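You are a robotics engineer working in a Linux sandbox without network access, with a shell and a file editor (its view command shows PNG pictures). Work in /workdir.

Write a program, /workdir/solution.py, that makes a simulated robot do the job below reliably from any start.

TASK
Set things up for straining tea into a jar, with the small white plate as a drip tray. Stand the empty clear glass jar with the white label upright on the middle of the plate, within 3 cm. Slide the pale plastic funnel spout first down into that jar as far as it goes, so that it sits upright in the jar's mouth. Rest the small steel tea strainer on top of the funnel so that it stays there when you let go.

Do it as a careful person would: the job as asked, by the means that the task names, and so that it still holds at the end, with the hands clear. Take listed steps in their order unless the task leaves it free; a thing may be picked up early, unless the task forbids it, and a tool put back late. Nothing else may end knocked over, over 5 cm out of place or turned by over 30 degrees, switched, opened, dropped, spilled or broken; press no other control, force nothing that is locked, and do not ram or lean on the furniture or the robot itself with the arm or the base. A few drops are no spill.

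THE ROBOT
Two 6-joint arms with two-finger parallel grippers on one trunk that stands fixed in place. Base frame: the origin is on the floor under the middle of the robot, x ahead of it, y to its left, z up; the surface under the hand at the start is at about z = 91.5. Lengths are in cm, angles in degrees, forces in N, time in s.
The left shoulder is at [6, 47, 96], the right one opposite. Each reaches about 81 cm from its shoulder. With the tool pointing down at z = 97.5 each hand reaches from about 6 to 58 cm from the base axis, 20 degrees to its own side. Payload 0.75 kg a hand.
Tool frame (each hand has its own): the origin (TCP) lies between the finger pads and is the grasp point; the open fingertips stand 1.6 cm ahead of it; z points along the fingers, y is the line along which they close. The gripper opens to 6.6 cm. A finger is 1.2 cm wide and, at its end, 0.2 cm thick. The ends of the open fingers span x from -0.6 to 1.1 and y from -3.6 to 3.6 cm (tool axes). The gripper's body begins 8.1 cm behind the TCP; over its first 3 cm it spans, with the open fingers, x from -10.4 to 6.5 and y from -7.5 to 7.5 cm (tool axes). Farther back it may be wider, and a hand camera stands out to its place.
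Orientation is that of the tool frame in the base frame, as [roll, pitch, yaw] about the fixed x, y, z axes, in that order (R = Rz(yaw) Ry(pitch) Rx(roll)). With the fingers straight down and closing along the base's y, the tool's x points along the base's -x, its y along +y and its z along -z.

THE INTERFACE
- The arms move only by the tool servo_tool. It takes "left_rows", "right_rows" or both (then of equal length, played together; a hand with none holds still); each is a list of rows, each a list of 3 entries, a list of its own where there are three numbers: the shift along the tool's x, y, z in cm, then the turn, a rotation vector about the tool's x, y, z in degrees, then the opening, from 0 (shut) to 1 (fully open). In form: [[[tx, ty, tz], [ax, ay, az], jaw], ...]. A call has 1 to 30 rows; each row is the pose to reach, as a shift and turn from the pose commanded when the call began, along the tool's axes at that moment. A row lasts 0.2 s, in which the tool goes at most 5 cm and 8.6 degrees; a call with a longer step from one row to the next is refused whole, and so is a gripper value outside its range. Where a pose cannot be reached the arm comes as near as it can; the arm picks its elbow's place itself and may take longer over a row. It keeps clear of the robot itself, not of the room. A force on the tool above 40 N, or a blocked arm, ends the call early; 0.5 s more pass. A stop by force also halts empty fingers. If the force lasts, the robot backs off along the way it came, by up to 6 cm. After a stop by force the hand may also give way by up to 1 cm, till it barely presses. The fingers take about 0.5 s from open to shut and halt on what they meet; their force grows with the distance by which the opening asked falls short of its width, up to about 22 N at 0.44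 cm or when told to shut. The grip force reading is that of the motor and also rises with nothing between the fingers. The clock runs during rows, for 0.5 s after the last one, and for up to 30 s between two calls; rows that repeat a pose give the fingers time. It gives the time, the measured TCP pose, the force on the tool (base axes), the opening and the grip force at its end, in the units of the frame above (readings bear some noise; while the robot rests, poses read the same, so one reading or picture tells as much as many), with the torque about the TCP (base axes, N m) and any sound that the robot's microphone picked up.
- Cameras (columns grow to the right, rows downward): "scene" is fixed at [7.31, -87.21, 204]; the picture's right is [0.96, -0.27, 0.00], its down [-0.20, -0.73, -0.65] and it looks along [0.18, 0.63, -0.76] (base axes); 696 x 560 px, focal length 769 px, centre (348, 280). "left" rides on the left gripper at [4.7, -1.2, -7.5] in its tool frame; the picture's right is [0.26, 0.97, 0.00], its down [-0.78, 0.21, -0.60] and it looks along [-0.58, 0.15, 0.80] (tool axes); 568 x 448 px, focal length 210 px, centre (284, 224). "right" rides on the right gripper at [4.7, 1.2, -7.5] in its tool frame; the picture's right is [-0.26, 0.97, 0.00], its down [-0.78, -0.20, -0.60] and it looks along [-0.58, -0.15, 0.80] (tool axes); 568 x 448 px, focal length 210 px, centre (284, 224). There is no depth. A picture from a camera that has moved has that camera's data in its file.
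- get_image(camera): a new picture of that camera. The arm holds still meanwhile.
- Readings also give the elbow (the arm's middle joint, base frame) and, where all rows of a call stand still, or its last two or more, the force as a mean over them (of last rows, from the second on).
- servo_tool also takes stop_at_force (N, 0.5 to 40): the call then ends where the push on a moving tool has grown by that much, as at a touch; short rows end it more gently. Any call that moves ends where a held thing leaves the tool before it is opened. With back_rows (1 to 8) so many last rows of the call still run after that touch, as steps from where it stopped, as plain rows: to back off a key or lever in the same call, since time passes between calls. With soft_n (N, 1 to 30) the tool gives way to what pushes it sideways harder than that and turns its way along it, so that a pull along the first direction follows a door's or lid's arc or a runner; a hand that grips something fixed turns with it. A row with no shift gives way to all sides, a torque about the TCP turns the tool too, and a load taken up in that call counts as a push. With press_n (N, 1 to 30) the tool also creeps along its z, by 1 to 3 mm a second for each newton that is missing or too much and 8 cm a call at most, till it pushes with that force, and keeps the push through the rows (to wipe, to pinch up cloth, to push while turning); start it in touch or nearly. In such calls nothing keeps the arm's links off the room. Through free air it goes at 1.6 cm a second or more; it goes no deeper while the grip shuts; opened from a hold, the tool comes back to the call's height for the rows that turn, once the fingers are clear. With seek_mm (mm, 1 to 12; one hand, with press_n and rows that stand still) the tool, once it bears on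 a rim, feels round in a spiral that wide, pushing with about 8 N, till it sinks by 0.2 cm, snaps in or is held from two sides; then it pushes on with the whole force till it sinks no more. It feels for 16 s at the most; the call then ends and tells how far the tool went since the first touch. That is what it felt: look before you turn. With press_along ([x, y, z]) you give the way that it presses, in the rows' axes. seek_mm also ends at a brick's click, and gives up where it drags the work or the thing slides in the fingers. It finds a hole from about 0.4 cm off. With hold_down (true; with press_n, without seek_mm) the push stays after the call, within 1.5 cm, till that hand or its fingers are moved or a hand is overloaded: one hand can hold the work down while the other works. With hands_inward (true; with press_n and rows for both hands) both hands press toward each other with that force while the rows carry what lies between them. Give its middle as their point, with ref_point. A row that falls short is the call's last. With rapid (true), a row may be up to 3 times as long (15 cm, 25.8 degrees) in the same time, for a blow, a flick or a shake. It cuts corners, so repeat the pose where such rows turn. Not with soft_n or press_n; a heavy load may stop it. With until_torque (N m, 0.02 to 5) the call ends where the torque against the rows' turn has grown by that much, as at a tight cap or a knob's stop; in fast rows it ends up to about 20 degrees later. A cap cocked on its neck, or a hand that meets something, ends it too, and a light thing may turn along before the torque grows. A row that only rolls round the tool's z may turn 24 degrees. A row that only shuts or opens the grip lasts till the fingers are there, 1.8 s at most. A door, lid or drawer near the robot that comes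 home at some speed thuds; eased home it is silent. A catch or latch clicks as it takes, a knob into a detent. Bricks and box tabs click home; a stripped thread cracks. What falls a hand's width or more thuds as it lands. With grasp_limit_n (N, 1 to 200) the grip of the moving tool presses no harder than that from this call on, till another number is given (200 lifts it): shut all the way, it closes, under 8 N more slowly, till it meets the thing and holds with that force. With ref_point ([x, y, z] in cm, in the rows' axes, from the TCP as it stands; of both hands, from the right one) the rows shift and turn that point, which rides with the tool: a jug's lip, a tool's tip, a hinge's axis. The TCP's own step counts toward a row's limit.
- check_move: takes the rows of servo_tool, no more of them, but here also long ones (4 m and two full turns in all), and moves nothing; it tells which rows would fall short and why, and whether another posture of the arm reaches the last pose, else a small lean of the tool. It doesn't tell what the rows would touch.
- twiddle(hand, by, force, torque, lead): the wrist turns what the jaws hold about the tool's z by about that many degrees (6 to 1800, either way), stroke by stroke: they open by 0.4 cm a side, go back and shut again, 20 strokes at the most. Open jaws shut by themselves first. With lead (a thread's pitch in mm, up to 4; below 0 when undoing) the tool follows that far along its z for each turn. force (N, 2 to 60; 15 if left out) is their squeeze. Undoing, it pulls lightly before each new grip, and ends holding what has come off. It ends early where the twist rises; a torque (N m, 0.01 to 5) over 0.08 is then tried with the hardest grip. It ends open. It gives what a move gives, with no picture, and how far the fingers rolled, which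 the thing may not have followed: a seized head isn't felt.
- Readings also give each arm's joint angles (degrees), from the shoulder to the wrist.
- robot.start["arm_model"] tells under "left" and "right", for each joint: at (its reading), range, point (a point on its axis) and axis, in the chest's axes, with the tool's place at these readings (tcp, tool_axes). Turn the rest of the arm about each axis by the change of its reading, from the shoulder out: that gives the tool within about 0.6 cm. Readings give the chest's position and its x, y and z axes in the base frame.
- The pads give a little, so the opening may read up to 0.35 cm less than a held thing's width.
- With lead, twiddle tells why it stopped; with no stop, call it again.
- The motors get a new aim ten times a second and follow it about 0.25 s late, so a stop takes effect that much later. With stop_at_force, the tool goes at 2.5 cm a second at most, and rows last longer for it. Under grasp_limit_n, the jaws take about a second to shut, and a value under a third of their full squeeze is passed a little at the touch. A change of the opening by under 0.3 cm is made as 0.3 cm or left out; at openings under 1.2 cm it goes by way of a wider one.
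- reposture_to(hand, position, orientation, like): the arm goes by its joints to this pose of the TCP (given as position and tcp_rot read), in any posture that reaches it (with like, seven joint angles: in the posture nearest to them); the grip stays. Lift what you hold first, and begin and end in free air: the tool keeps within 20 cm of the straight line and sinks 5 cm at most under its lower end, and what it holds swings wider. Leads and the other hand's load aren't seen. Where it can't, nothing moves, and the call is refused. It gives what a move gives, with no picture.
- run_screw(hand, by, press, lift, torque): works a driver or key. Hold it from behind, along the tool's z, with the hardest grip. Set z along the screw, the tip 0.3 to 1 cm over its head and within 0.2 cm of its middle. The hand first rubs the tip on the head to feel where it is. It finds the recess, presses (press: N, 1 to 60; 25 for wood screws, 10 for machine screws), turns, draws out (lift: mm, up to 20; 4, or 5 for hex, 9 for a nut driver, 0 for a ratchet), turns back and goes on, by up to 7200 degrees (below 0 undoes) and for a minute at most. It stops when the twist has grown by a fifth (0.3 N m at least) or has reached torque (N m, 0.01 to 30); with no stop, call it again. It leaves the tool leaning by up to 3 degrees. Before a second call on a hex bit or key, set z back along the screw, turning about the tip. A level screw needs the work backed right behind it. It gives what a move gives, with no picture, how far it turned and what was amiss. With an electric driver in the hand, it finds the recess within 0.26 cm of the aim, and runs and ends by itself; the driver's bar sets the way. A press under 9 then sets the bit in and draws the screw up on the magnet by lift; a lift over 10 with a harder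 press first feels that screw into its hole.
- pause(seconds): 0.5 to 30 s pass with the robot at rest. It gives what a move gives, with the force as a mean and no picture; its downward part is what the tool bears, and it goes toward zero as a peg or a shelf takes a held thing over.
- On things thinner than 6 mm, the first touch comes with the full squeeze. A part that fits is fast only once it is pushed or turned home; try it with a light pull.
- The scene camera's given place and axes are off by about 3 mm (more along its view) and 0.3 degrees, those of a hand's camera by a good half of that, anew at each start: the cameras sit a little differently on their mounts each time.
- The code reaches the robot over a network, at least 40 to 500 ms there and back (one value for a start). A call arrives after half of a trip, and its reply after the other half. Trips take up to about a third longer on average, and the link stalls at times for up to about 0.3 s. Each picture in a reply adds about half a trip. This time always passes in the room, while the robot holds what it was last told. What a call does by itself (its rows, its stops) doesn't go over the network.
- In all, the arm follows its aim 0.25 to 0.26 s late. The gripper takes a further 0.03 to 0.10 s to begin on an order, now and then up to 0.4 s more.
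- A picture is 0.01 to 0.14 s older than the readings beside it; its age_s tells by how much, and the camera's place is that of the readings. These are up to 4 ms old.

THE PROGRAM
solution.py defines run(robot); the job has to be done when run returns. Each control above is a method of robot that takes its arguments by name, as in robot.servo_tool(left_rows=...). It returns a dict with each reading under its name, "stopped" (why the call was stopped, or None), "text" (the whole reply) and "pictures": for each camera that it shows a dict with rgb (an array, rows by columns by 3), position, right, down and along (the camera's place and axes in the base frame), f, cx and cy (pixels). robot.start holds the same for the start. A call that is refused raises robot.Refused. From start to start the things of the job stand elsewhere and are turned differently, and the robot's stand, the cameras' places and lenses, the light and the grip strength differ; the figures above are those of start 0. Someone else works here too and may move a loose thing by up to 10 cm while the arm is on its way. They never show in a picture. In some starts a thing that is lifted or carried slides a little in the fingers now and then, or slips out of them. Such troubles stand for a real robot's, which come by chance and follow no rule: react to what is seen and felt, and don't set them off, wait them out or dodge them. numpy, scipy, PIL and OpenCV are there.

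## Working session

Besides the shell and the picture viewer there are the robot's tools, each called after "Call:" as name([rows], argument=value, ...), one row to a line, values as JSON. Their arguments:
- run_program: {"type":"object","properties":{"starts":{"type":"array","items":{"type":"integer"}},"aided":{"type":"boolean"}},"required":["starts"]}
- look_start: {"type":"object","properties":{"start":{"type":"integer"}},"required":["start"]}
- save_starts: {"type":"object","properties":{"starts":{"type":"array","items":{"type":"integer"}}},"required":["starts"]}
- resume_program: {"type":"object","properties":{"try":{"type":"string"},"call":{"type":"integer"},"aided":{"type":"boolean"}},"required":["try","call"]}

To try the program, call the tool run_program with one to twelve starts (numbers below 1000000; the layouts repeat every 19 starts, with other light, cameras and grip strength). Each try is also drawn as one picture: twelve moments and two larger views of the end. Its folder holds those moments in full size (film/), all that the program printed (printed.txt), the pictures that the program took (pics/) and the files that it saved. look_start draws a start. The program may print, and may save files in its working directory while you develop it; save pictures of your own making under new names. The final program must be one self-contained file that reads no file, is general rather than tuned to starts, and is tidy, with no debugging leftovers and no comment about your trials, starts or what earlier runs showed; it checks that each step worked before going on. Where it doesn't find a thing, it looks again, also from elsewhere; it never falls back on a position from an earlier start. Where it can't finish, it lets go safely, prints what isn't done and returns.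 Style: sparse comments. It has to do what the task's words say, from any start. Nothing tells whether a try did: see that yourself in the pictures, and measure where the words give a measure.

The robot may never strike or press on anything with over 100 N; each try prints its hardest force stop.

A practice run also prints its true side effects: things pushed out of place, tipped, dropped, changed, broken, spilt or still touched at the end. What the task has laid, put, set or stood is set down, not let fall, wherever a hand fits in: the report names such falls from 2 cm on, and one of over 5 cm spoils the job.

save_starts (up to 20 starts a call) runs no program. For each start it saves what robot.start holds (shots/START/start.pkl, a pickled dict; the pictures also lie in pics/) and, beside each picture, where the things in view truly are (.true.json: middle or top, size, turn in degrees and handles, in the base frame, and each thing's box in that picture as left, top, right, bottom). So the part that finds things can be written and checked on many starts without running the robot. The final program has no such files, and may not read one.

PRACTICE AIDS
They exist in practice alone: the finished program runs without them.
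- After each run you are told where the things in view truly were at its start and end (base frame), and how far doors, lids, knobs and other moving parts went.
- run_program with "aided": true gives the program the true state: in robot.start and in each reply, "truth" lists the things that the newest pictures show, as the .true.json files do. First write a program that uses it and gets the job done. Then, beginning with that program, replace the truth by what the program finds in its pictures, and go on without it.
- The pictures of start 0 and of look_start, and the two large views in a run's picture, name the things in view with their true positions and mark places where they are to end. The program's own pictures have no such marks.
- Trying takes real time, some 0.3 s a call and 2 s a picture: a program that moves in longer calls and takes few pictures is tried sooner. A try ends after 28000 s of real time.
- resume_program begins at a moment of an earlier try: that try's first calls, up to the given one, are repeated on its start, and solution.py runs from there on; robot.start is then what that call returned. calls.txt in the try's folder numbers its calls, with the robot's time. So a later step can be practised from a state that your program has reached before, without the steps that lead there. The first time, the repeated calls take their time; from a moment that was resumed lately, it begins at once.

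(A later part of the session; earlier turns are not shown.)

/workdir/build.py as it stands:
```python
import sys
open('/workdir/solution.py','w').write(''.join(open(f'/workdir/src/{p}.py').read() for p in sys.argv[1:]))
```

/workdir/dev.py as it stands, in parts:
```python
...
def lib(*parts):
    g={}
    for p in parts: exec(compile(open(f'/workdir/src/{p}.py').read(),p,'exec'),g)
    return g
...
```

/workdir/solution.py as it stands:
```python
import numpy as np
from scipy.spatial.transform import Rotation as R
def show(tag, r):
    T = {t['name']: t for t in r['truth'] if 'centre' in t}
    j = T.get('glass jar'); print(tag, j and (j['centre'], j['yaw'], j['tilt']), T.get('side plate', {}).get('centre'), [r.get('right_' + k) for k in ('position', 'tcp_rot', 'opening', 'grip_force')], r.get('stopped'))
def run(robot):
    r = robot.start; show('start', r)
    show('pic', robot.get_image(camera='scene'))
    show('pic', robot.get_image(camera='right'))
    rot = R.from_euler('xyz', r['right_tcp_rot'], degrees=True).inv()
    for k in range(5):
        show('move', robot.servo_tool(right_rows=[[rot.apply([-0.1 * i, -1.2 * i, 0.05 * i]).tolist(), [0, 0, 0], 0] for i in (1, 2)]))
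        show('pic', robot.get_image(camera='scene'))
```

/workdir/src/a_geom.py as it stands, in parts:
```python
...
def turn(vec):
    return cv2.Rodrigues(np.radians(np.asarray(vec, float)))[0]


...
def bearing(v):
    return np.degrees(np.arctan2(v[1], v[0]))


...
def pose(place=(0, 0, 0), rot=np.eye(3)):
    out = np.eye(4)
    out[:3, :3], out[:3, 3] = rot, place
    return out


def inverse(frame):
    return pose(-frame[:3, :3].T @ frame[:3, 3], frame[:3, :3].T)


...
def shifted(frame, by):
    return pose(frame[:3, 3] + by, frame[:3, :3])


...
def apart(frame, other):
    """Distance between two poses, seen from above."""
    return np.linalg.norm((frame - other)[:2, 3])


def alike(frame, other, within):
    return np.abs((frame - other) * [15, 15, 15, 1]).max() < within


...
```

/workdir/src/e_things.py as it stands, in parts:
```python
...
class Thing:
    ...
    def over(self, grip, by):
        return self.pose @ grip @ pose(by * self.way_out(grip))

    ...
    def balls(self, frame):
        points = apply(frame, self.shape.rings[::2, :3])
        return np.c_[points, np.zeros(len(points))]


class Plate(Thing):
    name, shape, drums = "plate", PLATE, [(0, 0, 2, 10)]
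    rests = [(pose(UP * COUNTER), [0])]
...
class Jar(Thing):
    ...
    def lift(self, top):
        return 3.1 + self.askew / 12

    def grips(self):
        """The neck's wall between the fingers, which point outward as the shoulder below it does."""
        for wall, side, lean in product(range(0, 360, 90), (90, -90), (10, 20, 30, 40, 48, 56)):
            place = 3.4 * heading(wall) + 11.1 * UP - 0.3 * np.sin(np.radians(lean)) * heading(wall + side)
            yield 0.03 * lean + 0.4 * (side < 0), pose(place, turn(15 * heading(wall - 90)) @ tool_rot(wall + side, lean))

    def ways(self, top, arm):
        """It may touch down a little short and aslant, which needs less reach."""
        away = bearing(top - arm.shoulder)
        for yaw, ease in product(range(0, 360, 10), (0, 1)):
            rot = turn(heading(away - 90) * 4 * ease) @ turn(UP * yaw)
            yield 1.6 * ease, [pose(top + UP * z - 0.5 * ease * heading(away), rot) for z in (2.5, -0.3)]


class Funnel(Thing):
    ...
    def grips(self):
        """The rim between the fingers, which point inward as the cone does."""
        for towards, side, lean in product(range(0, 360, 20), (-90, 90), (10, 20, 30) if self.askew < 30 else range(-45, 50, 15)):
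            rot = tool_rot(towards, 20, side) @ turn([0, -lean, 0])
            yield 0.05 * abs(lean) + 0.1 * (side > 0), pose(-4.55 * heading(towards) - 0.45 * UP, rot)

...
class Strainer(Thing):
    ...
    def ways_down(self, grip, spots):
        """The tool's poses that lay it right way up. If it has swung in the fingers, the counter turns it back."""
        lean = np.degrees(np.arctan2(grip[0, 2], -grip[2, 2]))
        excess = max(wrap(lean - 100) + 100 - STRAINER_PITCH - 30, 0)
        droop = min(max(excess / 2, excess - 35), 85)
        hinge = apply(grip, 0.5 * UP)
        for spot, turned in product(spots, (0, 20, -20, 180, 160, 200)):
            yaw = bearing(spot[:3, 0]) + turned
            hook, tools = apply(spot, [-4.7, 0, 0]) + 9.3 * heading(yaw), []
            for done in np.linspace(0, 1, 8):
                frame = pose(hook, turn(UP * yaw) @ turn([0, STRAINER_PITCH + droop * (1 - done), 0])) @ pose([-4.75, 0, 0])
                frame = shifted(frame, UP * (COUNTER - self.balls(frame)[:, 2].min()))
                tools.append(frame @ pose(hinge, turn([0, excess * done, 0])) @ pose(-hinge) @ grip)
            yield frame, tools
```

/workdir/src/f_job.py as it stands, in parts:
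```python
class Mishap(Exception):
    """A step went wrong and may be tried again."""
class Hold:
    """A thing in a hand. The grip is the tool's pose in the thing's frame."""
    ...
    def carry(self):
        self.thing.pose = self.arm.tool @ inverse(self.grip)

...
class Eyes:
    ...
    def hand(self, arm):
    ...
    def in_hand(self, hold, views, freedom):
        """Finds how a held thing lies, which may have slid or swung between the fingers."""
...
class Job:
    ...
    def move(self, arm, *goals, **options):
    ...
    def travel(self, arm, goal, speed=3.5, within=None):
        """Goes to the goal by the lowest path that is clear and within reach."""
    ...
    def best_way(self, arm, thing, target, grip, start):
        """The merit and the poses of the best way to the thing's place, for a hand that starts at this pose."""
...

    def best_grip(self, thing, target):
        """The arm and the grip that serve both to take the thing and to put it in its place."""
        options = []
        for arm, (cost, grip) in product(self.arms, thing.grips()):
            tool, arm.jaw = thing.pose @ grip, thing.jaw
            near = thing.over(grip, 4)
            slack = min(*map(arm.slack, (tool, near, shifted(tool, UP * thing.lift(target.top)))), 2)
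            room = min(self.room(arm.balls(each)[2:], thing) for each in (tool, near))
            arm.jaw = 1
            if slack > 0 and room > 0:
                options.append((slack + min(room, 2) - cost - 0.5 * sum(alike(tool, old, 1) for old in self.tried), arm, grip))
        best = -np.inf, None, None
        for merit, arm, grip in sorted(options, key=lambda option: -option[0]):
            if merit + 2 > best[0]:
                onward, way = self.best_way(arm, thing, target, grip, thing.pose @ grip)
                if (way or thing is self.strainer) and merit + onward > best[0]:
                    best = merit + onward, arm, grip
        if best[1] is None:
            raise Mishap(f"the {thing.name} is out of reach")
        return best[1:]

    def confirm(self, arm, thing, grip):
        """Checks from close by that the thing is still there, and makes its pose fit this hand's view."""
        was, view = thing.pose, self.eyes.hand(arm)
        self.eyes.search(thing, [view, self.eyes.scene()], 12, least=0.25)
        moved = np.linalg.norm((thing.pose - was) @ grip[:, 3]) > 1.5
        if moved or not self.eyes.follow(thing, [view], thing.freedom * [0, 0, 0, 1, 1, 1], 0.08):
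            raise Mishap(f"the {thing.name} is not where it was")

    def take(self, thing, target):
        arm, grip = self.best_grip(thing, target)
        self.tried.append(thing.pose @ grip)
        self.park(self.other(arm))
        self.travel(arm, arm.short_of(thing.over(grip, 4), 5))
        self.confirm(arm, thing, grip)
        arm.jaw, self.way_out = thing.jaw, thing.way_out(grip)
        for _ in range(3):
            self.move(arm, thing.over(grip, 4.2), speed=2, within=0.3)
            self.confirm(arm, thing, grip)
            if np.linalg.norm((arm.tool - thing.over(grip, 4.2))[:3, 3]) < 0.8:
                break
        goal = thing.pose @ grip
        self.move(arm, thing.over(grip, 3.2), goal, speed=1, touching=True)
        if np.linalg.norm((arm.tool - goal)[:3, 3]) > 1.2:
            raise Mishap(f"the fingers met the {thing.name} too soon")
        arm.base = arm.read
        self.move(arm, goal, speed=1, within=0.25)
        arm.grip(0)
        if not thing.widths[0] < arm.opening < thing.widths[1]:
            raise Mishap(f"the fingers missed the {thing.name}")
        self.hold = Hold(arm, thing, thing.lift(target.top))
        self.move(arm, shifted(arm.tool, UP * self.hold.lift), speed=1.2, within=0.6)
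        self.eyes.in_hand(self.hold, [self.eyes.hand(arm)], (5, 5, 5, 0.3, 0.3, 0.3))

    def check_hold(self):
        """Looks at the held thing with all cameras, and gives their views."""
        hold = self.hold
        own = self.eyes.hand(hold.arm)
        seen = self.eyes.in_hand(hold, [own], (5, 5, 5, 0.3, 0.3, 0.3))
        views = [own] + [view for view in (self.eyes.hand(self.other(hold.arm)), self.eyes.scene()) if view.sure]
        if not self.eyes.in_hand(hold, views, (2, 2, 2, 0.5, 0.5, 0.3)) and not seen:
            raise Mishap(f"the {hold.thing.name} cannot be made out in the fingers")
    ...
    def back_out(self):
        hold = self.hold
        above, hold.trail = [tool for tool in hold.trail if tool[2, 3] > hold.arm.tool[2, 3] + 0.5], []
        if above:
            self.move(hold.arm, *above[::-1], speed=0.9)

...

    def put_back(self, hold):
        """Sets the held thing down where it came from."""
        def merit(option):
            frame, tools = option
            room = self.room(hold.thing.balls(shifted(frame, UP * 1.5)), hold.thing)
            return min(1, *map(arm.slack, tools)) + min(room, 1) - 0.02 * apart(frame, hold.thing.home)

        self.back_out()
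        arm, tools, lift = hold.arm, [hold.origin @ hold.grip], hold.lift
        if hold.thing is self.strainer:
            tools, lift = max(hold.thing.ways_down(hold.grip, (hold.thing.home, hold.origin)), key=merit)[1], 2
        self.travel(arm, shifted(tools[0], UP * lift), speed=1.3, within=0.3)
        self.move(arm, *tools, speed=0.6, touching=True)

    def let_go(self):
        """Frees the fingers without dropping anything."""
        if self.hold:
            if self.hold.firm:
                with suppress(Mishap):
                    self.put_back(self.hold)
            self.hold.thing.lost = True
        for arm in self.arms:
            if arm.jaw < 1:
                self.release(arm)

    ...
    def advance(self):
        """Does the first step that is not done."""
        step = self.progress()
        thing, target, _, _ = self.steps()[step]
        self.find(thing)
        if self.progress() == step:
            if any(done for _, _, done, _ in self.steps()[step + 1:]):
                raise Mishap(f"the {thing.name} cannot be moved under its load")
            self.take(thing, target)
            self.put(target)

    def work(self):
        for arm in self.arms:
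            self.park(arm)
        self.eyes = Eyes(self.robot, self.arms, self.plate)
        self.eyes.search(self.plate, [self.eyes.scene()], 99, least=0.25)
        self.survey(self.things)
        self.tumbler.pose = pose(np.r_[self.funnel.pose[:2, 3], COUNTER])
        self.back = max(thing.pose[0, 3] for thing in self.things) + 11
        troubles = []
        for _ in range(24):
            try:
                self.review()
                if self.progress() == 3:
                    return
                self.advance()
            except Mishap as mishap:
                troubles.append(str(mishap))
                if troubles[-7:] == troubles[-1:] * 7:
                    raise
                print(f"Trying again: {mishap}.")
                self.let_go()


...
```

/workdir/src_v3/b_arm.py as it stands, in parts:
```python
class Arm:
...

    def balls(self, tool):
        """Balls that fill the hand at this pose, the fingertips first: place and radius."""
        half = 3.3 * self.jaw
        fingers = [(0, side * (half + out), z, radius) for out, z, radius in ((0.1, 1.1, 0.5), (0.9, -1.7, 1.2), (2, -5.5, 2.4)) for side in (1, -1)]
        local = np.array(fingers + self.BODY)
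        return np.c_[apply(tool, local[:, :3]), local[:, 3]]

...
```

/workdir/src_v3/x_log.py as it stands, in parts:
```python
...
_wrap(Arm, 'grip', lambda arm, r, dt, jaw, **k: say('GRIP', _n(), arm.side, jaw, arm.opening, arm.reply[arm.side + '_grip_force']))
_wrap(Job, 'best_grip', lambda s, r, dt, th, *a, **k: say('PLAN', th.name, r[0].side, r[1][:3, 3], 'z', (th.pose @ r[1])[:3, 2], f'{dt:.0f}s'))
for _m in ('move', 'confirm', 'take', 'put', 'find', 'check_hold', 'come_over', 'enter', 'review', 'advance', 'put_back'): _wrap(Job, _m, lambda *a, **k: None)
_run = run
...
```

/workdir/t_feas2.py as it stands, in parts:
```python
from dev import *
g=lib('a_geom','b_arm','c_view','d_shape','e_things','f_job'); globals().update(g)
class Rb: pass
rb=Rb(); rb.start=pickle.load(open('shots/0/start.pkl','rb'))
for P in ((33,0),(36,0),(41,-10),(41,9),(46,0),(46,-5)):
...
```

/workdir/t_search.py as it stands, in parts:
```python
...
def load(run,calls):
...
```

```bash
cd /workdir && cp -r src src_v4 && python3 - <<'EOF'
p='src/b_arm.py'; s=open(p).read()
s=s.replace('''    def balls(self, tool):
        """Balls that fill the hand at this pose, the fingertips first: place and radius."""
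        half = 3.3 * self.jaw
''','''    def balls(self, tool, jaw=None):
        """Balls that fill the hand at this pose, the fingertips first: place and radius."""
        half = 3.3 * (jaw or self.jaw)
''')
open(p,'w').write(s)

p='src/e_things.py'; s=open(p).read()
s=s.replace("return 3.1 + self.askew / 12","return 4.8 + self.askew / 14")
s=s.replace("for z in (2.5, -0.3)]","for z in (4, -0.3)]")
s=s.replace('''        return np.c_[points, np.zeros(len(points))]
''','''        return np.c_[points, np.zeros(len(points))]

    def lowest(self, frame):
        return self.balls(frame)[:, 2].min()
''')
s=s.replace("COUNTER - self.balls(frame)[:, 2].min()","COUNTER - self.lowest(frame)")
open(p,'w').write(s)

p='src/f_job.py'; s=open(p).read()
old=s[s.index("    def best_grip("):s.index("    def confirm(")]
new='''    def best_grip(self, thing, target):
        """The merit, the arm and the grip that serve best both to take the thing and to put it in its place.

        The strainer may also be taken just to be laid down better.
        """
        options = []
        for arm, (cost, grip) in product(self.arms, thing.grips()):
            tool, near = thing.pose @ grip, thing.over(grip, 4)
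            slack = min(*map(arm.slack, (tool, near, shifted(tool, UP * thing.lift(target.top)))), 2)
            room = min(self.room(arm.balls(each, thing.jaw)[2:], thing) for each in (tool, near))
            if slack > 0 and room > 0:
                options.append((slack + min(room, 2) - cost - 0.5 * sum(alike(tool, old, 1) for old in self.tried), arm, grip))
        best = -np.inf, None, None
        for merit, arm, grip in sorted(options, key=lambda option: -option[0]):
            if merit + 2 > best[0]:
                onward, way = self.best_way(arm, thing, target, grip, thing.pose @ grip)
                if (way or thing is self.strainer) and merit + onward > best[0]:
                    best = merit + onward, arm, grip
        return best

'''
s=s.replace(old,new)
s=s.replace('''        arm, grip = self.best_grip(thing, target)
''','''        _, arm, grip = self.best_grip(thing, target)
        if arm is None:
            raise Mishap(f"the {thing.name} is out of reach")
''')
s=s.replace('''        self.hold = Hold(arm, thing, thing.lift(target.top))
        self.move(arm, shifted(arm.tool, UP * self.hold.lift), speed=1.2, within=0.6)
        self.eyes.in_hand(self.hold, [self.eyes.hand(arm)], (5, 5, 5, 0.3, 0.3, 0.3))
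''','''        self.hold = Hold(arm, thing, thing.lift(target.top))

    def lift(self):
        """Raises the held thing, and by more if it sags in the fingers."""
        hold, arm, missing = self.hold, self.hold.arm, self.hold.lift
        for _ in range(2):
            if missing > 0.8:
                self.move(arm, shifted(arm.tool, UP * missing), speed=1.2, within=0.6)
                self.eyes.in_hand(hold, [self.eyes.hand(arm)], (5, 5, 5, 0.3, 0.3, 0.3))
                missing = min(hold.thing.lowest(hold.origin) + hold.lift - hold.thing.lowest(hold.thing.pose), 3)
''')
s=s.replace('''            self.take(thing, target)
''','''            self.take(thing, target)
            self.lift()
''')
old=s[s.index("    def put_back("):s.index("    def let_go(")]
new='''    def put_back(self, hold):
        """Sets the held thing down where it came from; the strainer so that one arm or the other can go on with it."""
        def merit(option):
            thing.pose, tools = option
            room = self.room(thing.balls(shifted(thing.pose, UP * 1.5)), thing)
            prospect = np.clip(self.best_grip(thing, self.funnel)[0], -2, 3)
            return 3 * min(0.5, *map(arm.slack, tools)) + min(room, 1) + 0.2 * prospect - 0.02 * apart(thing.pose, thing.home)

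        self.back_out()
        arm, thing, tools, lift = hold.arm, hold.thing, [hold.origin @ hold.grip], hold.lift
        if thing is self.strainer:
            tools, lift = max(thing.ways_down(hold.grip, (thing.home, hold.origin)), key=merit)[1], 2
            hold.carry()
        self.travel(arm, shifted(tools[0], UP * lift), speed=1.3, within=0.3)
        self.move(arm, *tools, speed=0.6, touching=True)

'''
s=s.replace(old,new)
s=s.replace("if troubles[-7:] == troubles[-1:] * 7:","if troubles.count(str(mishap)) > 6:")
open(p,'w').write(s)

p='src/x_log.py'; s=open(p).read()
s=s.replace("say('PLAN', th.name, r[0].side, r[1][:3, 3], 'z', (th.pose @ r[1])[:3, 2], f'{dt:.0f}s'))","s.hold or say('PLAN', th.name, *([r[1].side, r[2][:3, 3], 'z', (th.pose @ r[2])[:3, 2]] if r[1] else []), f'{r[0]:.1f} {dt:.0f}s'))")
s=s.replace("'take', 'put',","'take', 'lift', 'put',")
open(p,'w').write(s)
EOF
cat > t_feas3.py <<'EOF'
from dev import *
import time
g=lib('a_geom','b_arm','c_view','d_shape','e_things','f_job'); globals().update(g)
class Rb: pass
rb=Rb(); rb.start=pickle.load(open('shots/0/start.pkl','rb'))
for P,S,h in (((41,-15.6),(33.9,10.7),-83),((41,-20),(33.9,10.7),-83),((46,-12),(41,12),-90),((46,-15),(41,12),-90),((41,-14),(34,20),90),((46,-5),(41,12),-20),((41,-10),(34,12),180),((41,-10),(34,12),0)):
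    j=Job(rb); j.plate.pose=pose([*P,91]); j.back=P[0]+18
    j.jar.pose=pose([*P,91.6]); j.funnel.pose=pose([*P,106.4]); s=j.strainer
    s.pose=s.home=pose([*S,0],turn(UP*h))@Strainer.rests[0][0]
    out=[]
    for k in range(3):
        m,arm,grip=j.best_grip(s,j.funnel)
        if not arm: out.append('none'); break
        T=s.pose@grip; way=j.best_way(arm,s,j.funnel,grip,T)
        out.append(f"{arm.side} lean {np.degrees(np.arccos(-T[2,2])):.0f} m {m:.1f} way {way[0]:.1f}")
        if way[1]: break
        arm.read=T; j.hold=Hold(arm,s,4); j.travel=lambda *a,**k:None
        def mv(arm,*tools,**k):
            s.pose=tools[-1]@inverse(j.hold.grip); out.append(f"-> {s.pose[:2,3].round(0)} yaw {bearing(s.pose[:3,0]):.0f} slack {min(map(arm.slack,tools)):.1f}")
        j.move=mv; t=time.time(); j.put_back(j.hold); out.append(f'{time.time()-t:.0f}s'); j.hold=None
    print(P,S,h,' | '.join(out))
EOF
python3 t_feas3.py
```

```text
(41, -15.6) (33.9, 10.7) -83 left lean 10 m -5.2 way -9.0 | -> [34. 20.] yaw 77 slack 9.1 | 1s | right lean 40 m 5.1 way 1.9
(41, -20) (33.9, 10.7) -83 left lean 10 m -5.2 way -9.0 | -> [34. 20.] yaw 77 slack 9.1 | 1s | right lean 40 m 5.1 way 1.9
(46, -12) (41, 12) -90 left lean 10 m -5.2 way -9.0 | -> [43. 21.] yaw 70 slack 7.7 | 1s | right lean 50 m 4.9 way 1.9
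(46, -15) (41, 12) -90 left lean 10 m -5.2 way -9.0 | -> [43. 21.] yaw 70 slack 7.7 | 1s | right lean 50 m 4.9 way 1.9
(41, -14) (34, 20) 90 right lean 40 m 5.1 way 1.9
(46, -5) (41, 12) -20 left lean 50 m 4.6 way 1.7
(41, -10) (34, 12) 180 left lean 10 m -5.2 way -9.0 | -> [43. 10.] yaw -20 slack 10.9 | 1s | left lean 50 m 4.6 way 1.6
(41, -10) (34, 12) 0 left lean 50 m 4.4 way 1.5
```

```bash
cd /workdir && ls && cat mk.sh && wc -l src/*.py
```

```text
__pycache__
build.py
crops.py
dev.py
fdata.pkl
final_v1.py
final_v2.py
mk.sh
mont.py
pics
pnp.py
runs
shots
solution.py
src
src_v1
src_v2
src_v3
src_v4
start0
summ.py
t_a.py
t_b.py
t_b2.py
t_basket.py
t_calls.py
t_carry.py
t_fd.py
t_fdata.py
t_fe.py
t_fe2.py
t_fe3.py
t_fe4.py
t_feas.py
t_feas2.py
t_feas3.py
t_few.py
t_find.py
t_fit.py
t_fric.py
t_level.py
t_mask.py
t_mem.py
t_own.py
t_par.py
t_pic.py
t_plan.py
t_plate.py
t_reg.py
t_rep.py
t_rim.py
t_ring.py
t_search.py
t_search2.py
t_shape.py
t_shape2.py
t_sum.py
t_tr.py
t_track.py
#!/bin/bash
# mk.sh dev|drop|final
cd /workdir
P="a_geom b_arm c_view d_shape e_things f_job"
case $1 in final) ;; dev) P="$P x_rec x_log";; drop) P="$P x_rec x_log x_drop";; esac
python3 build.py $P
python3 -c "import solution"; wc -l solution.py
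   82 src/a_geom.py
  145 src/b_arm.py
  150 src/c_view.py
  163 src/d_shape.py
  175 src/e_things.py
  449 src/f_job.py
  139 src/x_aided.py
  173 src/x_aided2.py
   31 src/x_collect.py
   27 src/x_drop.py
   33 src/x_head.py
   28 src/x_jt.py
   58 src/x_log.py
   29 src/x_rec.py
 1682 total
```

```bash
cd /workdir && cat src/a_geom.py src/b_arm.py src/c_view.py
```

```text
"""Stands the jar on the plate, seats the funnel in the jar and rests the strainer on the funnel. Units: cm and degrees."""

from contextlib import suppress
from itertools import product

import cv2
import numpy as np
from scipy.optimize import least_squares
from scipy.spatial.transform import Rotation

UP = np.array([0.0, 0.0, 1.0])


def unit(v):
    return np.asarray(v, float) / np.linalg.norm(v)


def turn(vec):
    return cv2.Rodrigues(np.radians(np.asarray(vec, float)))[0]


def turn_of(rot):
    return Rotation.from_matrix(rot).as_rotvec(degrees=True)


def heading(deg):
    return np.array([np.cos(np.radians(deg)), np.sin(np.radians(deg)), 0.0])


def bearing(v):
    return np.degrees(np.arctan2(v[1], v[0]))


def wrap(deg, period=360):
    return (deg + period / 2) % period - period / 2


def swing(a, b):
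    """Smallest rotation vector that takes direction a to b."""
    axis = np.cross(a, b)
    size = np.linalg.norm(axis)
    return axis / max(size, 1e-9) * np.degrees(np.arctan2(size, np.dot(a, b)))


def pose(place=(0, 0, 0), rot=np.eye(3)):
    out = np.eye(4)
    out[:3, :3], out[:3, 3] = rot, place
    return out


def inverse(frame):
    return pose(-frame[:3, :3].T @ frame[:3, 3], frame[:3, :3].T)


def apply(frame, points):
    return np.asarray(points, float) @ frame[:3, :3].T + frame[:3, 3]


def shifted(frame, by):
    return pose(frame[:3, 3] + by, frame[:3, :3])


def backed(tool, by):
    return shifted(tool, -by * tool[:3, 2])


def tilt(frame):
    return np.linalg.norm(swing(frame[:3, 2], UP))


def apart(frame, other):
    """Distance between two poses, seen from above."""
    return np.linalg.norm((frame - other)[:2, 3])


def alike(frame, other, within):
    return np.abs((frame - other) * [15, 15, 15, 1]).max() < within


def tool_rot(towards, lean=0.0, spin=0.0):
    """Fingers down, then leaning towards a bearing, then spun about themselves."""
    return turn([0, 0, towards]) @ turn([0, 180 - lean, 0]) @ turn([0, 0, spin])


class Arm:
    """One arm. Poses are true ones: the error of its readings, found by its camera, is allowed for."""

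    FRICTION_LAG = np.array([0.15, 0.75, 0.55, 0.1, 0.25, 0.1])
    ERROR = np.array([3, 3, 3, 0.6, 0.6, 0.6])
    BODY = [(0, 0, -11.5, 4), (0, 0, -17, 4), (0, 5, -10.5, 2.8), (0, -5, -10.5, 2.8), (5, 0, -10, 3), (-5, 0, -11.5, 3), (-10, 0, -12, 3.2)]

    def __init__(self, robot, side):
        self.robot, self.side = robot, side
        model = robot.start["arm_model"][side]
        points = np.array(model["point"])
        self.shoulder = points[1] + robot.start["chest position"]
        self.upper = np.linalg.norm(points[3] - points[1])
        self.fore = np.linalg.norm(points[5] - points[3])
        self.hand = np.linalg.norm(model["tcp"] - points[5])
        self.jaw, self.error, self.lag, self.checked = 1.0, np.zeros(6), np.zeros(6), np.eye(4)
        self.take(robot.start)

    def take(self, reply):
        rot = Rotation.from_euler("xyz", reply[self.side + "_tcp_rot"], degrees=True)
        self.read = pose(reply[self.side + "_position"], rot.as_matrix())
        self.base, self.reply = self.read, reply
        self.sense(reply)

    def sense(self, reply):
        self.opening = reply[self.side + "_opening"]

    @property
    def tool(self):
        return nudged(self.read, self.error, self.read[:3, 3])

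    @property
    def doubt(self):
        """How far the error may have changed since the camera last found it."""
        step = inverse(self.checked) @ self.read
        return self.ERROR * min(1, 0.15 + np.linalg.norm(step[:3, 3]) / 40 + np.linalg.norm(turn_of(step[:3, :3])) / 130)

    def as_read(self, tool):
        return nudged(tool, -self.error, tool[:3, 3])

    def to_wrist(self, tool):
        return tool[:3, 3] - self.hand * tool[:3, 2] - self.shoulder

    def joints(self, tool):
        to_wrist = self.to_wrist(tool)
        span = min(np.linalg.norm(to_wrist), self.upper + self.fore - 0.01)
        rise = np.degrees(np.arctan2(np.hypot(*to_wrist[:2]), to_wrist[2]))
        upper = rise - np.degrees(np.arccos((span ** 2 + self.upper ** 2 - self.fore ** 2) / (2 * span * self.upper)))
        fore = rise + np.degrees(np.arccos((span ** 2 + self.fore ** 2 - self.upper ** 2) / (2 * span * self.fore)))
        local = turn([0, -fore, 0]) @ turn([0, 0, -bearing(to_wrist)]) @ tool[:3, :3]
        bend = np.degrees(np.arccos(np.clip(local[2, 2], -1, 1)))
        return np.array([bearing(to_wrist), upper, fore - upper, bearing(local[:, 2]), bend, bearing(local[2] * [-1, 1, 0])])

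    def links(self, joints):
        """The elbow's and the wrist's place, and the tool's pose."""
        rot = turn(UP * joints[0]) @ turn([0, joints[1], 0])
        elbow = self.shoulder + self.upper * rot[:, 2]
        rot = rot @ turn([0, joints[2], 0])
        wrist = elbow + self.fore * rot[:, 2]
        rot = rot @ turn(UP * joints[3]) @ turn([0, joints[4], 0]) @ turn(UP * joints[5])
        return elbow, wrist, pose(wrist + self.hand * rot[:, 2], rot)

    def balls(self, tool, jaw=None):
        """Balls that fill the hand at this pose, the fingertips first: place and radius."""
        half = 3.3 * (jaw or self.jaw)
        fingers = [(0, side * (half + out), z, radius) for out, z, radius in ((0.1, 1.1, 0.5), (0.9, -1.7, 1.2), (2, -5.5, 2.4)) for side in (1, -1)]
        local = np.array(fingers + self.BODY)
        return np.c_[apply(tool, local[:, :3]), local[:, 3]]

    def bulk(self):
        """Balls that fill the whole arm as it stands."""
        elbow, wrist, _ = self.links(self.joints(self.read))
        along = np.vstack([np.linspace(self.shoulder, elbow, 8), np.linspace(elbow, wrist, 8)])
        return np.vstack([self.balls(self.tool), np.c_[along, np.full(len(along), 4.0)]])

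    def slack(self, tool):
        """How far a pose is from the nearest limit, roughly in cm; below zero it is out of reach."""
        tool = self.as_read(tool)
        _, _, elbow, roll, bend, spin = self.joints(tool)
        spare = self.upper + self.fore - 0.8 - np.linalg.norm(self.to_wrist(tool))
        return min(spare, min(135 - elbow, 124 - bend, bend - 18, 171 - abs(spin), 120 - abs(roll)) / 4)

    def short_of(self, tool, back):
        """A pose behind this one, leaning towards the shoulder as far as the wrist needs."""
        axis = heading(bearing(self.to_wrist(tool)) - 90)
        options = [backed(pose(tool[:3, 3], turn(axis * lean) @ tool[:3, :3]), back) for lean in range(0, 30, 3)]
        return max(options, key=lambda option: min(self.slack(option), 1.2))

    def between(self, start, goal, speed):
        """Poses along a straight line, turning about the vertical the way that the wrist allows."""
        change = goal[:3, :3] @ start[:3, :3].T
        tip = swing(change.T @ UP, UP)
        yaw = turn_of(change @ turn(tip).T)[2]
        shift = goal[:3, 3] - start[:3, 3]
        options = []
        for angle in (yaw, yaw - np.copysign(360, yaw)):
            count = int(max(np.linalg.norm(shift) / speed, (abs(angle) + np.linalg.norm(tip)) / min(3 * speed, 6))) + 1
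            path = [pose(start[:3, 3] + shift * t, turn(UP * angle * t) @ turn(tip * t) @ start[:3, :3])
                    for t in np.arange(1, count + 1) / count]
            jump = np.abs(np.diff([self.joints(self.as_read(p))[5] for p in [start] + path])).max()
            if jump < 90:
                return path
            options.append((jump, path))
        return min(options, key=lambda option: option[0])[1]

    def play(self, path, touching=False, **options):
        """Follows the poses, leading each joint by what friction holds it back."""
        begin = last = self.joints(self.base)
        base, lag, aims = self.base, self.lag, []
        for tool in self.between(nudged(base, self.error, base[:3, 3]), path[0], 4.6) + path[1:]:
            tool = self.as_read(tool)
            now = self.joints(tool)
            lag = np.clip(lag + np.clip(3 * wrap(now - last), -0.8, 0.8), -self.FRICTION_LAG, self.FRICTION_LAG)
            aims.append(self.links(now + lag - self.lag)[2] @ inverse(self.links(now)[2]) @ tool)
            last = now
        for first in range(0, len(aims), 30):
            steps = [inverse(base) @ aim for aim in aims[first:first + 30]]
            rows = [[s[:3, 3].tolist(), turn_of(s[:3, :3]).tolist(), float(self.jaw)] for s in steps]
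            self.take(self.robot.servo_tool(**{self.side + "_rows": rows}, **options))
            if self.reply["stopped"] or "out of reach" in self.reply["text"]:
                self.lag = np.zeros(6)
                return False
            base = base @ steps[-1]
        if touching:
            self.base = tool
        end = self.joints(self.base)
        stuck = np.abs(wrap(end - begin)) < 0.3
        self.lag = np.clip(lag + stuck * wrap(last - end), -self.FRICTION_LAG, self.FRICTION_LAG)
        return True

    def go(self, *goals, speed=3.0, within=None, **options):
        path, last = [], self.tool
        for goal in goals:
            path += self.between(last, goal, speed)
            last = goal
        done, before = self.play(path + [last], **options), np.inf
        while done and within and within < (miss := np.linalg.norm((self.tool - last)[:3, 3])) < 0.8 * before:
            done, before = self.play(self.between(self.tool, last, min(speed, 1.0)) + [last], **options), miss
        return done

    def grip(self, jaw, **options):
        self.jaw = jaw
        return self.play([self.tool] * 3, **options)


COUNTER = 91.0
# Outlines of the fingers in the left hand's picture, shut and open, for a focal length of 210 px.
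FINGERS = np.array([
    [[[-99, 180], [140, 183], [205, 188], [288, 170], [252, 320], [230, 460], [-99, 460]],
     [[660, 300], [470, 256], [385, 243], [288, 177], [282, 370], [298, 460], [660, 460]]],
    [[[-99, 152], [60, 160], [130, 160], [219, 157], [125, 350], [35, 460], [-99, 460]],
     [[660, 280], [560, 274], [460, 258], [345, 189], [382, 395], [428, 460], [660, 460]]]]) - [284, 224]


class View:
    """A picture with its camera's pose."""

    def __init__(self, picture, pivot=None, change=np.zeros(6)):
        self.rgb = np.asarray(picture["rgb"])
        axes = np.array([picture["right"], picture["down"], picture["along"]]).T
        self.read = pose(picture["position"], Rotation.from_matrix(axes).as_matrix())
        self.pivot = self.read[:3, 3] if pivot is None else pivot
        self.correct(change)
        self.f, self.centre = picture["f"], np.array([picture["cx"], picture["cy"]]) - 0.5
        self.log = np.log(self.rgb.astype(np.float32) + 6)
        self.grey = self.log.mean(axis=2)
        self.free, self.maps, self.sure = np.ones(self.grey.shape, np.float32), {}, True

    def correct(self, change):
        self.change, self.frame = change, nudged(self.read, change, self.pivot)

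    def hide_fingers(self, side, opening):
        outlines = FINGERS[0] + (FINGERS[1] - FINGERS[0]) * opening / 6.6
        outlines = list((outlines * [1 if side == "left" else -1, 1] * self.f / 210 + self.centre).astype(np.int32))
        for outline in outlines:
            cv2.fillPoly(self.free, [outline], 0)
        cv2.polylines(self.free, outlines, True, 0, 14)

    def hide_balls(self, balls):
        depths = (balls[:, :3] - self.frame[:3, 3]) @ self.frame[:3, 2]
        for pixel, radius, depth in zip(self.pixels(balls[:, :3]), balls[:, 3], depths):
            if depth > 2 * radius:
                cv2.circle(self.free, (int(pixel[0]), int(pixel[1])), int(radius * self.f / depth), 0, -1)

    def pixels(self, points):
        local = (points - self.frame[:3, 3]) @ self.frame[:3, :3]
        return local[..., :2] / np.maximum(local[..., 2:], 0.05) * self.f + self.centre

    def ground(self, pixels, change):
        """Where the pixels would lie on the counter with this correction of the pose."""
        frame = nudged(self.read, change, self.pivot)
        rays = np.c_[(pixels - self.centre) / self.f, np.ones(len(pixels))] @ frame[:3, :3].T
        return frame[:3, 3] + rays * (frame[2, 3] - COUNTER) / np.maximum(-rays[:, 2:], 0.05)

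    def edges(self, colour, level):
        """Per pixel: the doubled direction of any edge, and the direction in which the colour grows."""
        if (colour, level) not in self.maps:
            self.maps = dict(list(self.maps.items())[-2:])
            sigma = 0.7 * 2 ** (level / 2)
            gx, gy = slopes(self.log, 0.8)
            lines = np.dstack([(gx * gx - gy * gy).mean(axis=2), (2 * gx * gy).mean(axis=2)])
            lines *= (self.free / ((gx * gx + gy * gy).mean(axis=2) + 0.02 ** 2))[..., None]
            steps = np.dstack(slopes(self.log @ np.float32(colour), 1.0)) * self.free[..., None]
            steps = blur(steps / np.sqrt(1 + (steps ** 2).sum(axis=2, keepdims=True)), sigma) * 2.5 * np.hypot(sigma, 1)
            steps /= np.sqrt(0.5 + (steps ** 2).sum(axis=2, keepdims=True))
            self.maps[colour, level] = np.dstack([blur(lines, sigma) * (1 + (sigma / 1.6) ** 2) ** 0.4, steps, self.free]).astype(np.float32)
        return self.maps[colour, level]

    def plan(self, image, corner, size, step, height=COUNTER):
        """The image as seen from straight above on a level plane: columns along x, rows along y."""
        rot, place = self.frame[:3, :3], self.frame[:3, 3]
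        grid = np.array([[step, 0, corner[0]], [0, step, corner[1]], [0, 0, height]]) - np.outer(place, UP)
        lens = np.array([[self.f, 0, self.centre[0]], [0, self.f, self.centre[1]], [0, 0, 1]])
        warp = lens @ rot.T @ grid
        out = cv2.warpPerspective(image, warp, size, flags=cv2.INTER_LINEAR | cv2.WARP_INVERSE_MAP)
        out[np.add.outer(np.arange(size[1]) * warp[2, 1], np.arange(size[0]) * warp[2, 0]) + warp[2, 2] < 1] = 0
        return out


def blur(image, sigma):
    return cv2.GaussianBlur(image, (0, 0), sigma)


def slopes(image, sigma):
    soft = blur(image, sigma)
    return cv2.Scharr(soft, -1, 1, 0) / 32, cv2.Scharr(soft, -1, 0, 1) / 32


MAP_CORNER, MAP_STEP, MAP_SIZE = np.array([10.0, -60.0]), 0.16, (440, 780)


def grain(view):
    """The fine pattern of the counter from above, and where it was seen."""
    fine = view.plan(view.grey, MAP_CORNER - MAP_STEP / 4, tuple(2 * n for n in MAP_SIZE), MAP_STEP / 2)
    flat = cv2.resize(fine, MAP_SIZE, interpolation=cv2.INTER_AREA)
    detail = blur(flat, 0.9) - blur(flat, 3.5)
    return detail / np.sqrt(blur(detail ** 2, 5) + 2e-5), view.plan(view.free, MAP_CORNER, MAP_SIZE, MAP_STEP) > 0.99


def match_grain(view, reference, reach, half=14, least=0.4):
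    """Pairs of a pixel in the view and the point of the counter that it shows."""
    pattern, seen = grain(view)
    seen = cv2.erode(seen.astype(np.uint8), np.ones((2 * half + 1, 2 * half + 1), np.uint8))
    edge, pairs = half + reach, []
    for row in range(edge, MAP_SIZE[1] - edge, 12):
        for col in range(edge, MAP_SIZE[0] - edge, 12):
            point = np.r_[MAP_CORNER + MAP_STEP * np.array([col, row]), COUNTER]
            ray = view.frame[:3, 3] - point
            if not seen[row, col] or ray @ ray / ray[2] > 110:
                continue
            fit = cv2.matchTemplate(reference[row - edge:row + edge + 1, col - edge:col + edge + 1],
                                    pattern[row - half:row + half + 1, col - half:col + half + 1], cv2.TM_CCOEFF_NORMED)
            _, top, _, (i, j) = cv2.minMaxLoc(fit)
            if top < least or min(i, j) == 0 or max(i, j) == 2 * reach:
                continue
            sides = np.array([[fit[j, i - 1], fit[j, i + 1]], [fit[j - 1, i], fit[j + 1, i]]])
            bow = 2 * top - sides.sum(axis=1)
            if bow.min() > 0.02:
                offset = np.array([i, j]) - reach + (sides[:, 1] - sides[:, 0]) / (2 * bow)
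                pairs.append(np.r_[point, point + np.r_[offset * MAP_STEP, 0]])
    pairs = np.array(pairs).reshape(-1, 6)
    return view.pixels(pairs[:, :3]), pairs[:, 3:]


def nudged(frame, change, about):
    """The frame turned about a point by change[:3] and shifted by change[3:]."""
    rot = turn(change[:3])
    return pose(about + rot @ (frame[:3, 3] - about) + change[3:], rot @ frame[:3, :3])


def locate_camera(view, reference, doubt):
    """Corrects a hand view's pose by the counter's pattern. Gives the number of matches that agree."""
    prior = view.change
    for reach, slack in ((34, 0.6), (8, 0.3), (4, 0.2)):
        pixels, points = match_grain(view, reference, reach)
        if len(points) < 6:
            return 0

        def misses(change):
            return (view.ground(pixels, change) - points)[:, :2]

        now = misses(prior)
        slope = np.stack([(misses(prior + d) - now) / 0.01 for d in np.eye(6) * 0.01], axis=2)
        picks = np.random.default_rng(0).integers(len(points), size=(300, 3))
        rows = slope[picks].reshape(-1, 6, 6) / (slack / 3)
        normal = rows.transpose(0, 2, 1) @ rows + np.diag(doubt ** -2)
        steps = np.linalg.solve(normal, -rows.transpose(0, 2, 1) @ now[picks].reshape(-1, 6, 1) / (slack / 3))[..., 0]
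        gaps = np.linalg.norm(now + np.einsum("nij,kj->kni", slope, steps), axis=2)
        best = np.argmax(np.clip(1 - (gaps / slack) ** 2, 0, 1).sum(axis=1) - 0.1 * ((steps / doubt) ** 2).sum(axis=1))
        good = gaps[best] < slack
        view.correct(least_squares(lambda c: np.r_[misses(c)[good].ravel() / slack, (c - prior) / doubt],
                                   prior + steps[best], loss="soft_l1", f_scale=0.7).x)
    return int(good.sum())
```

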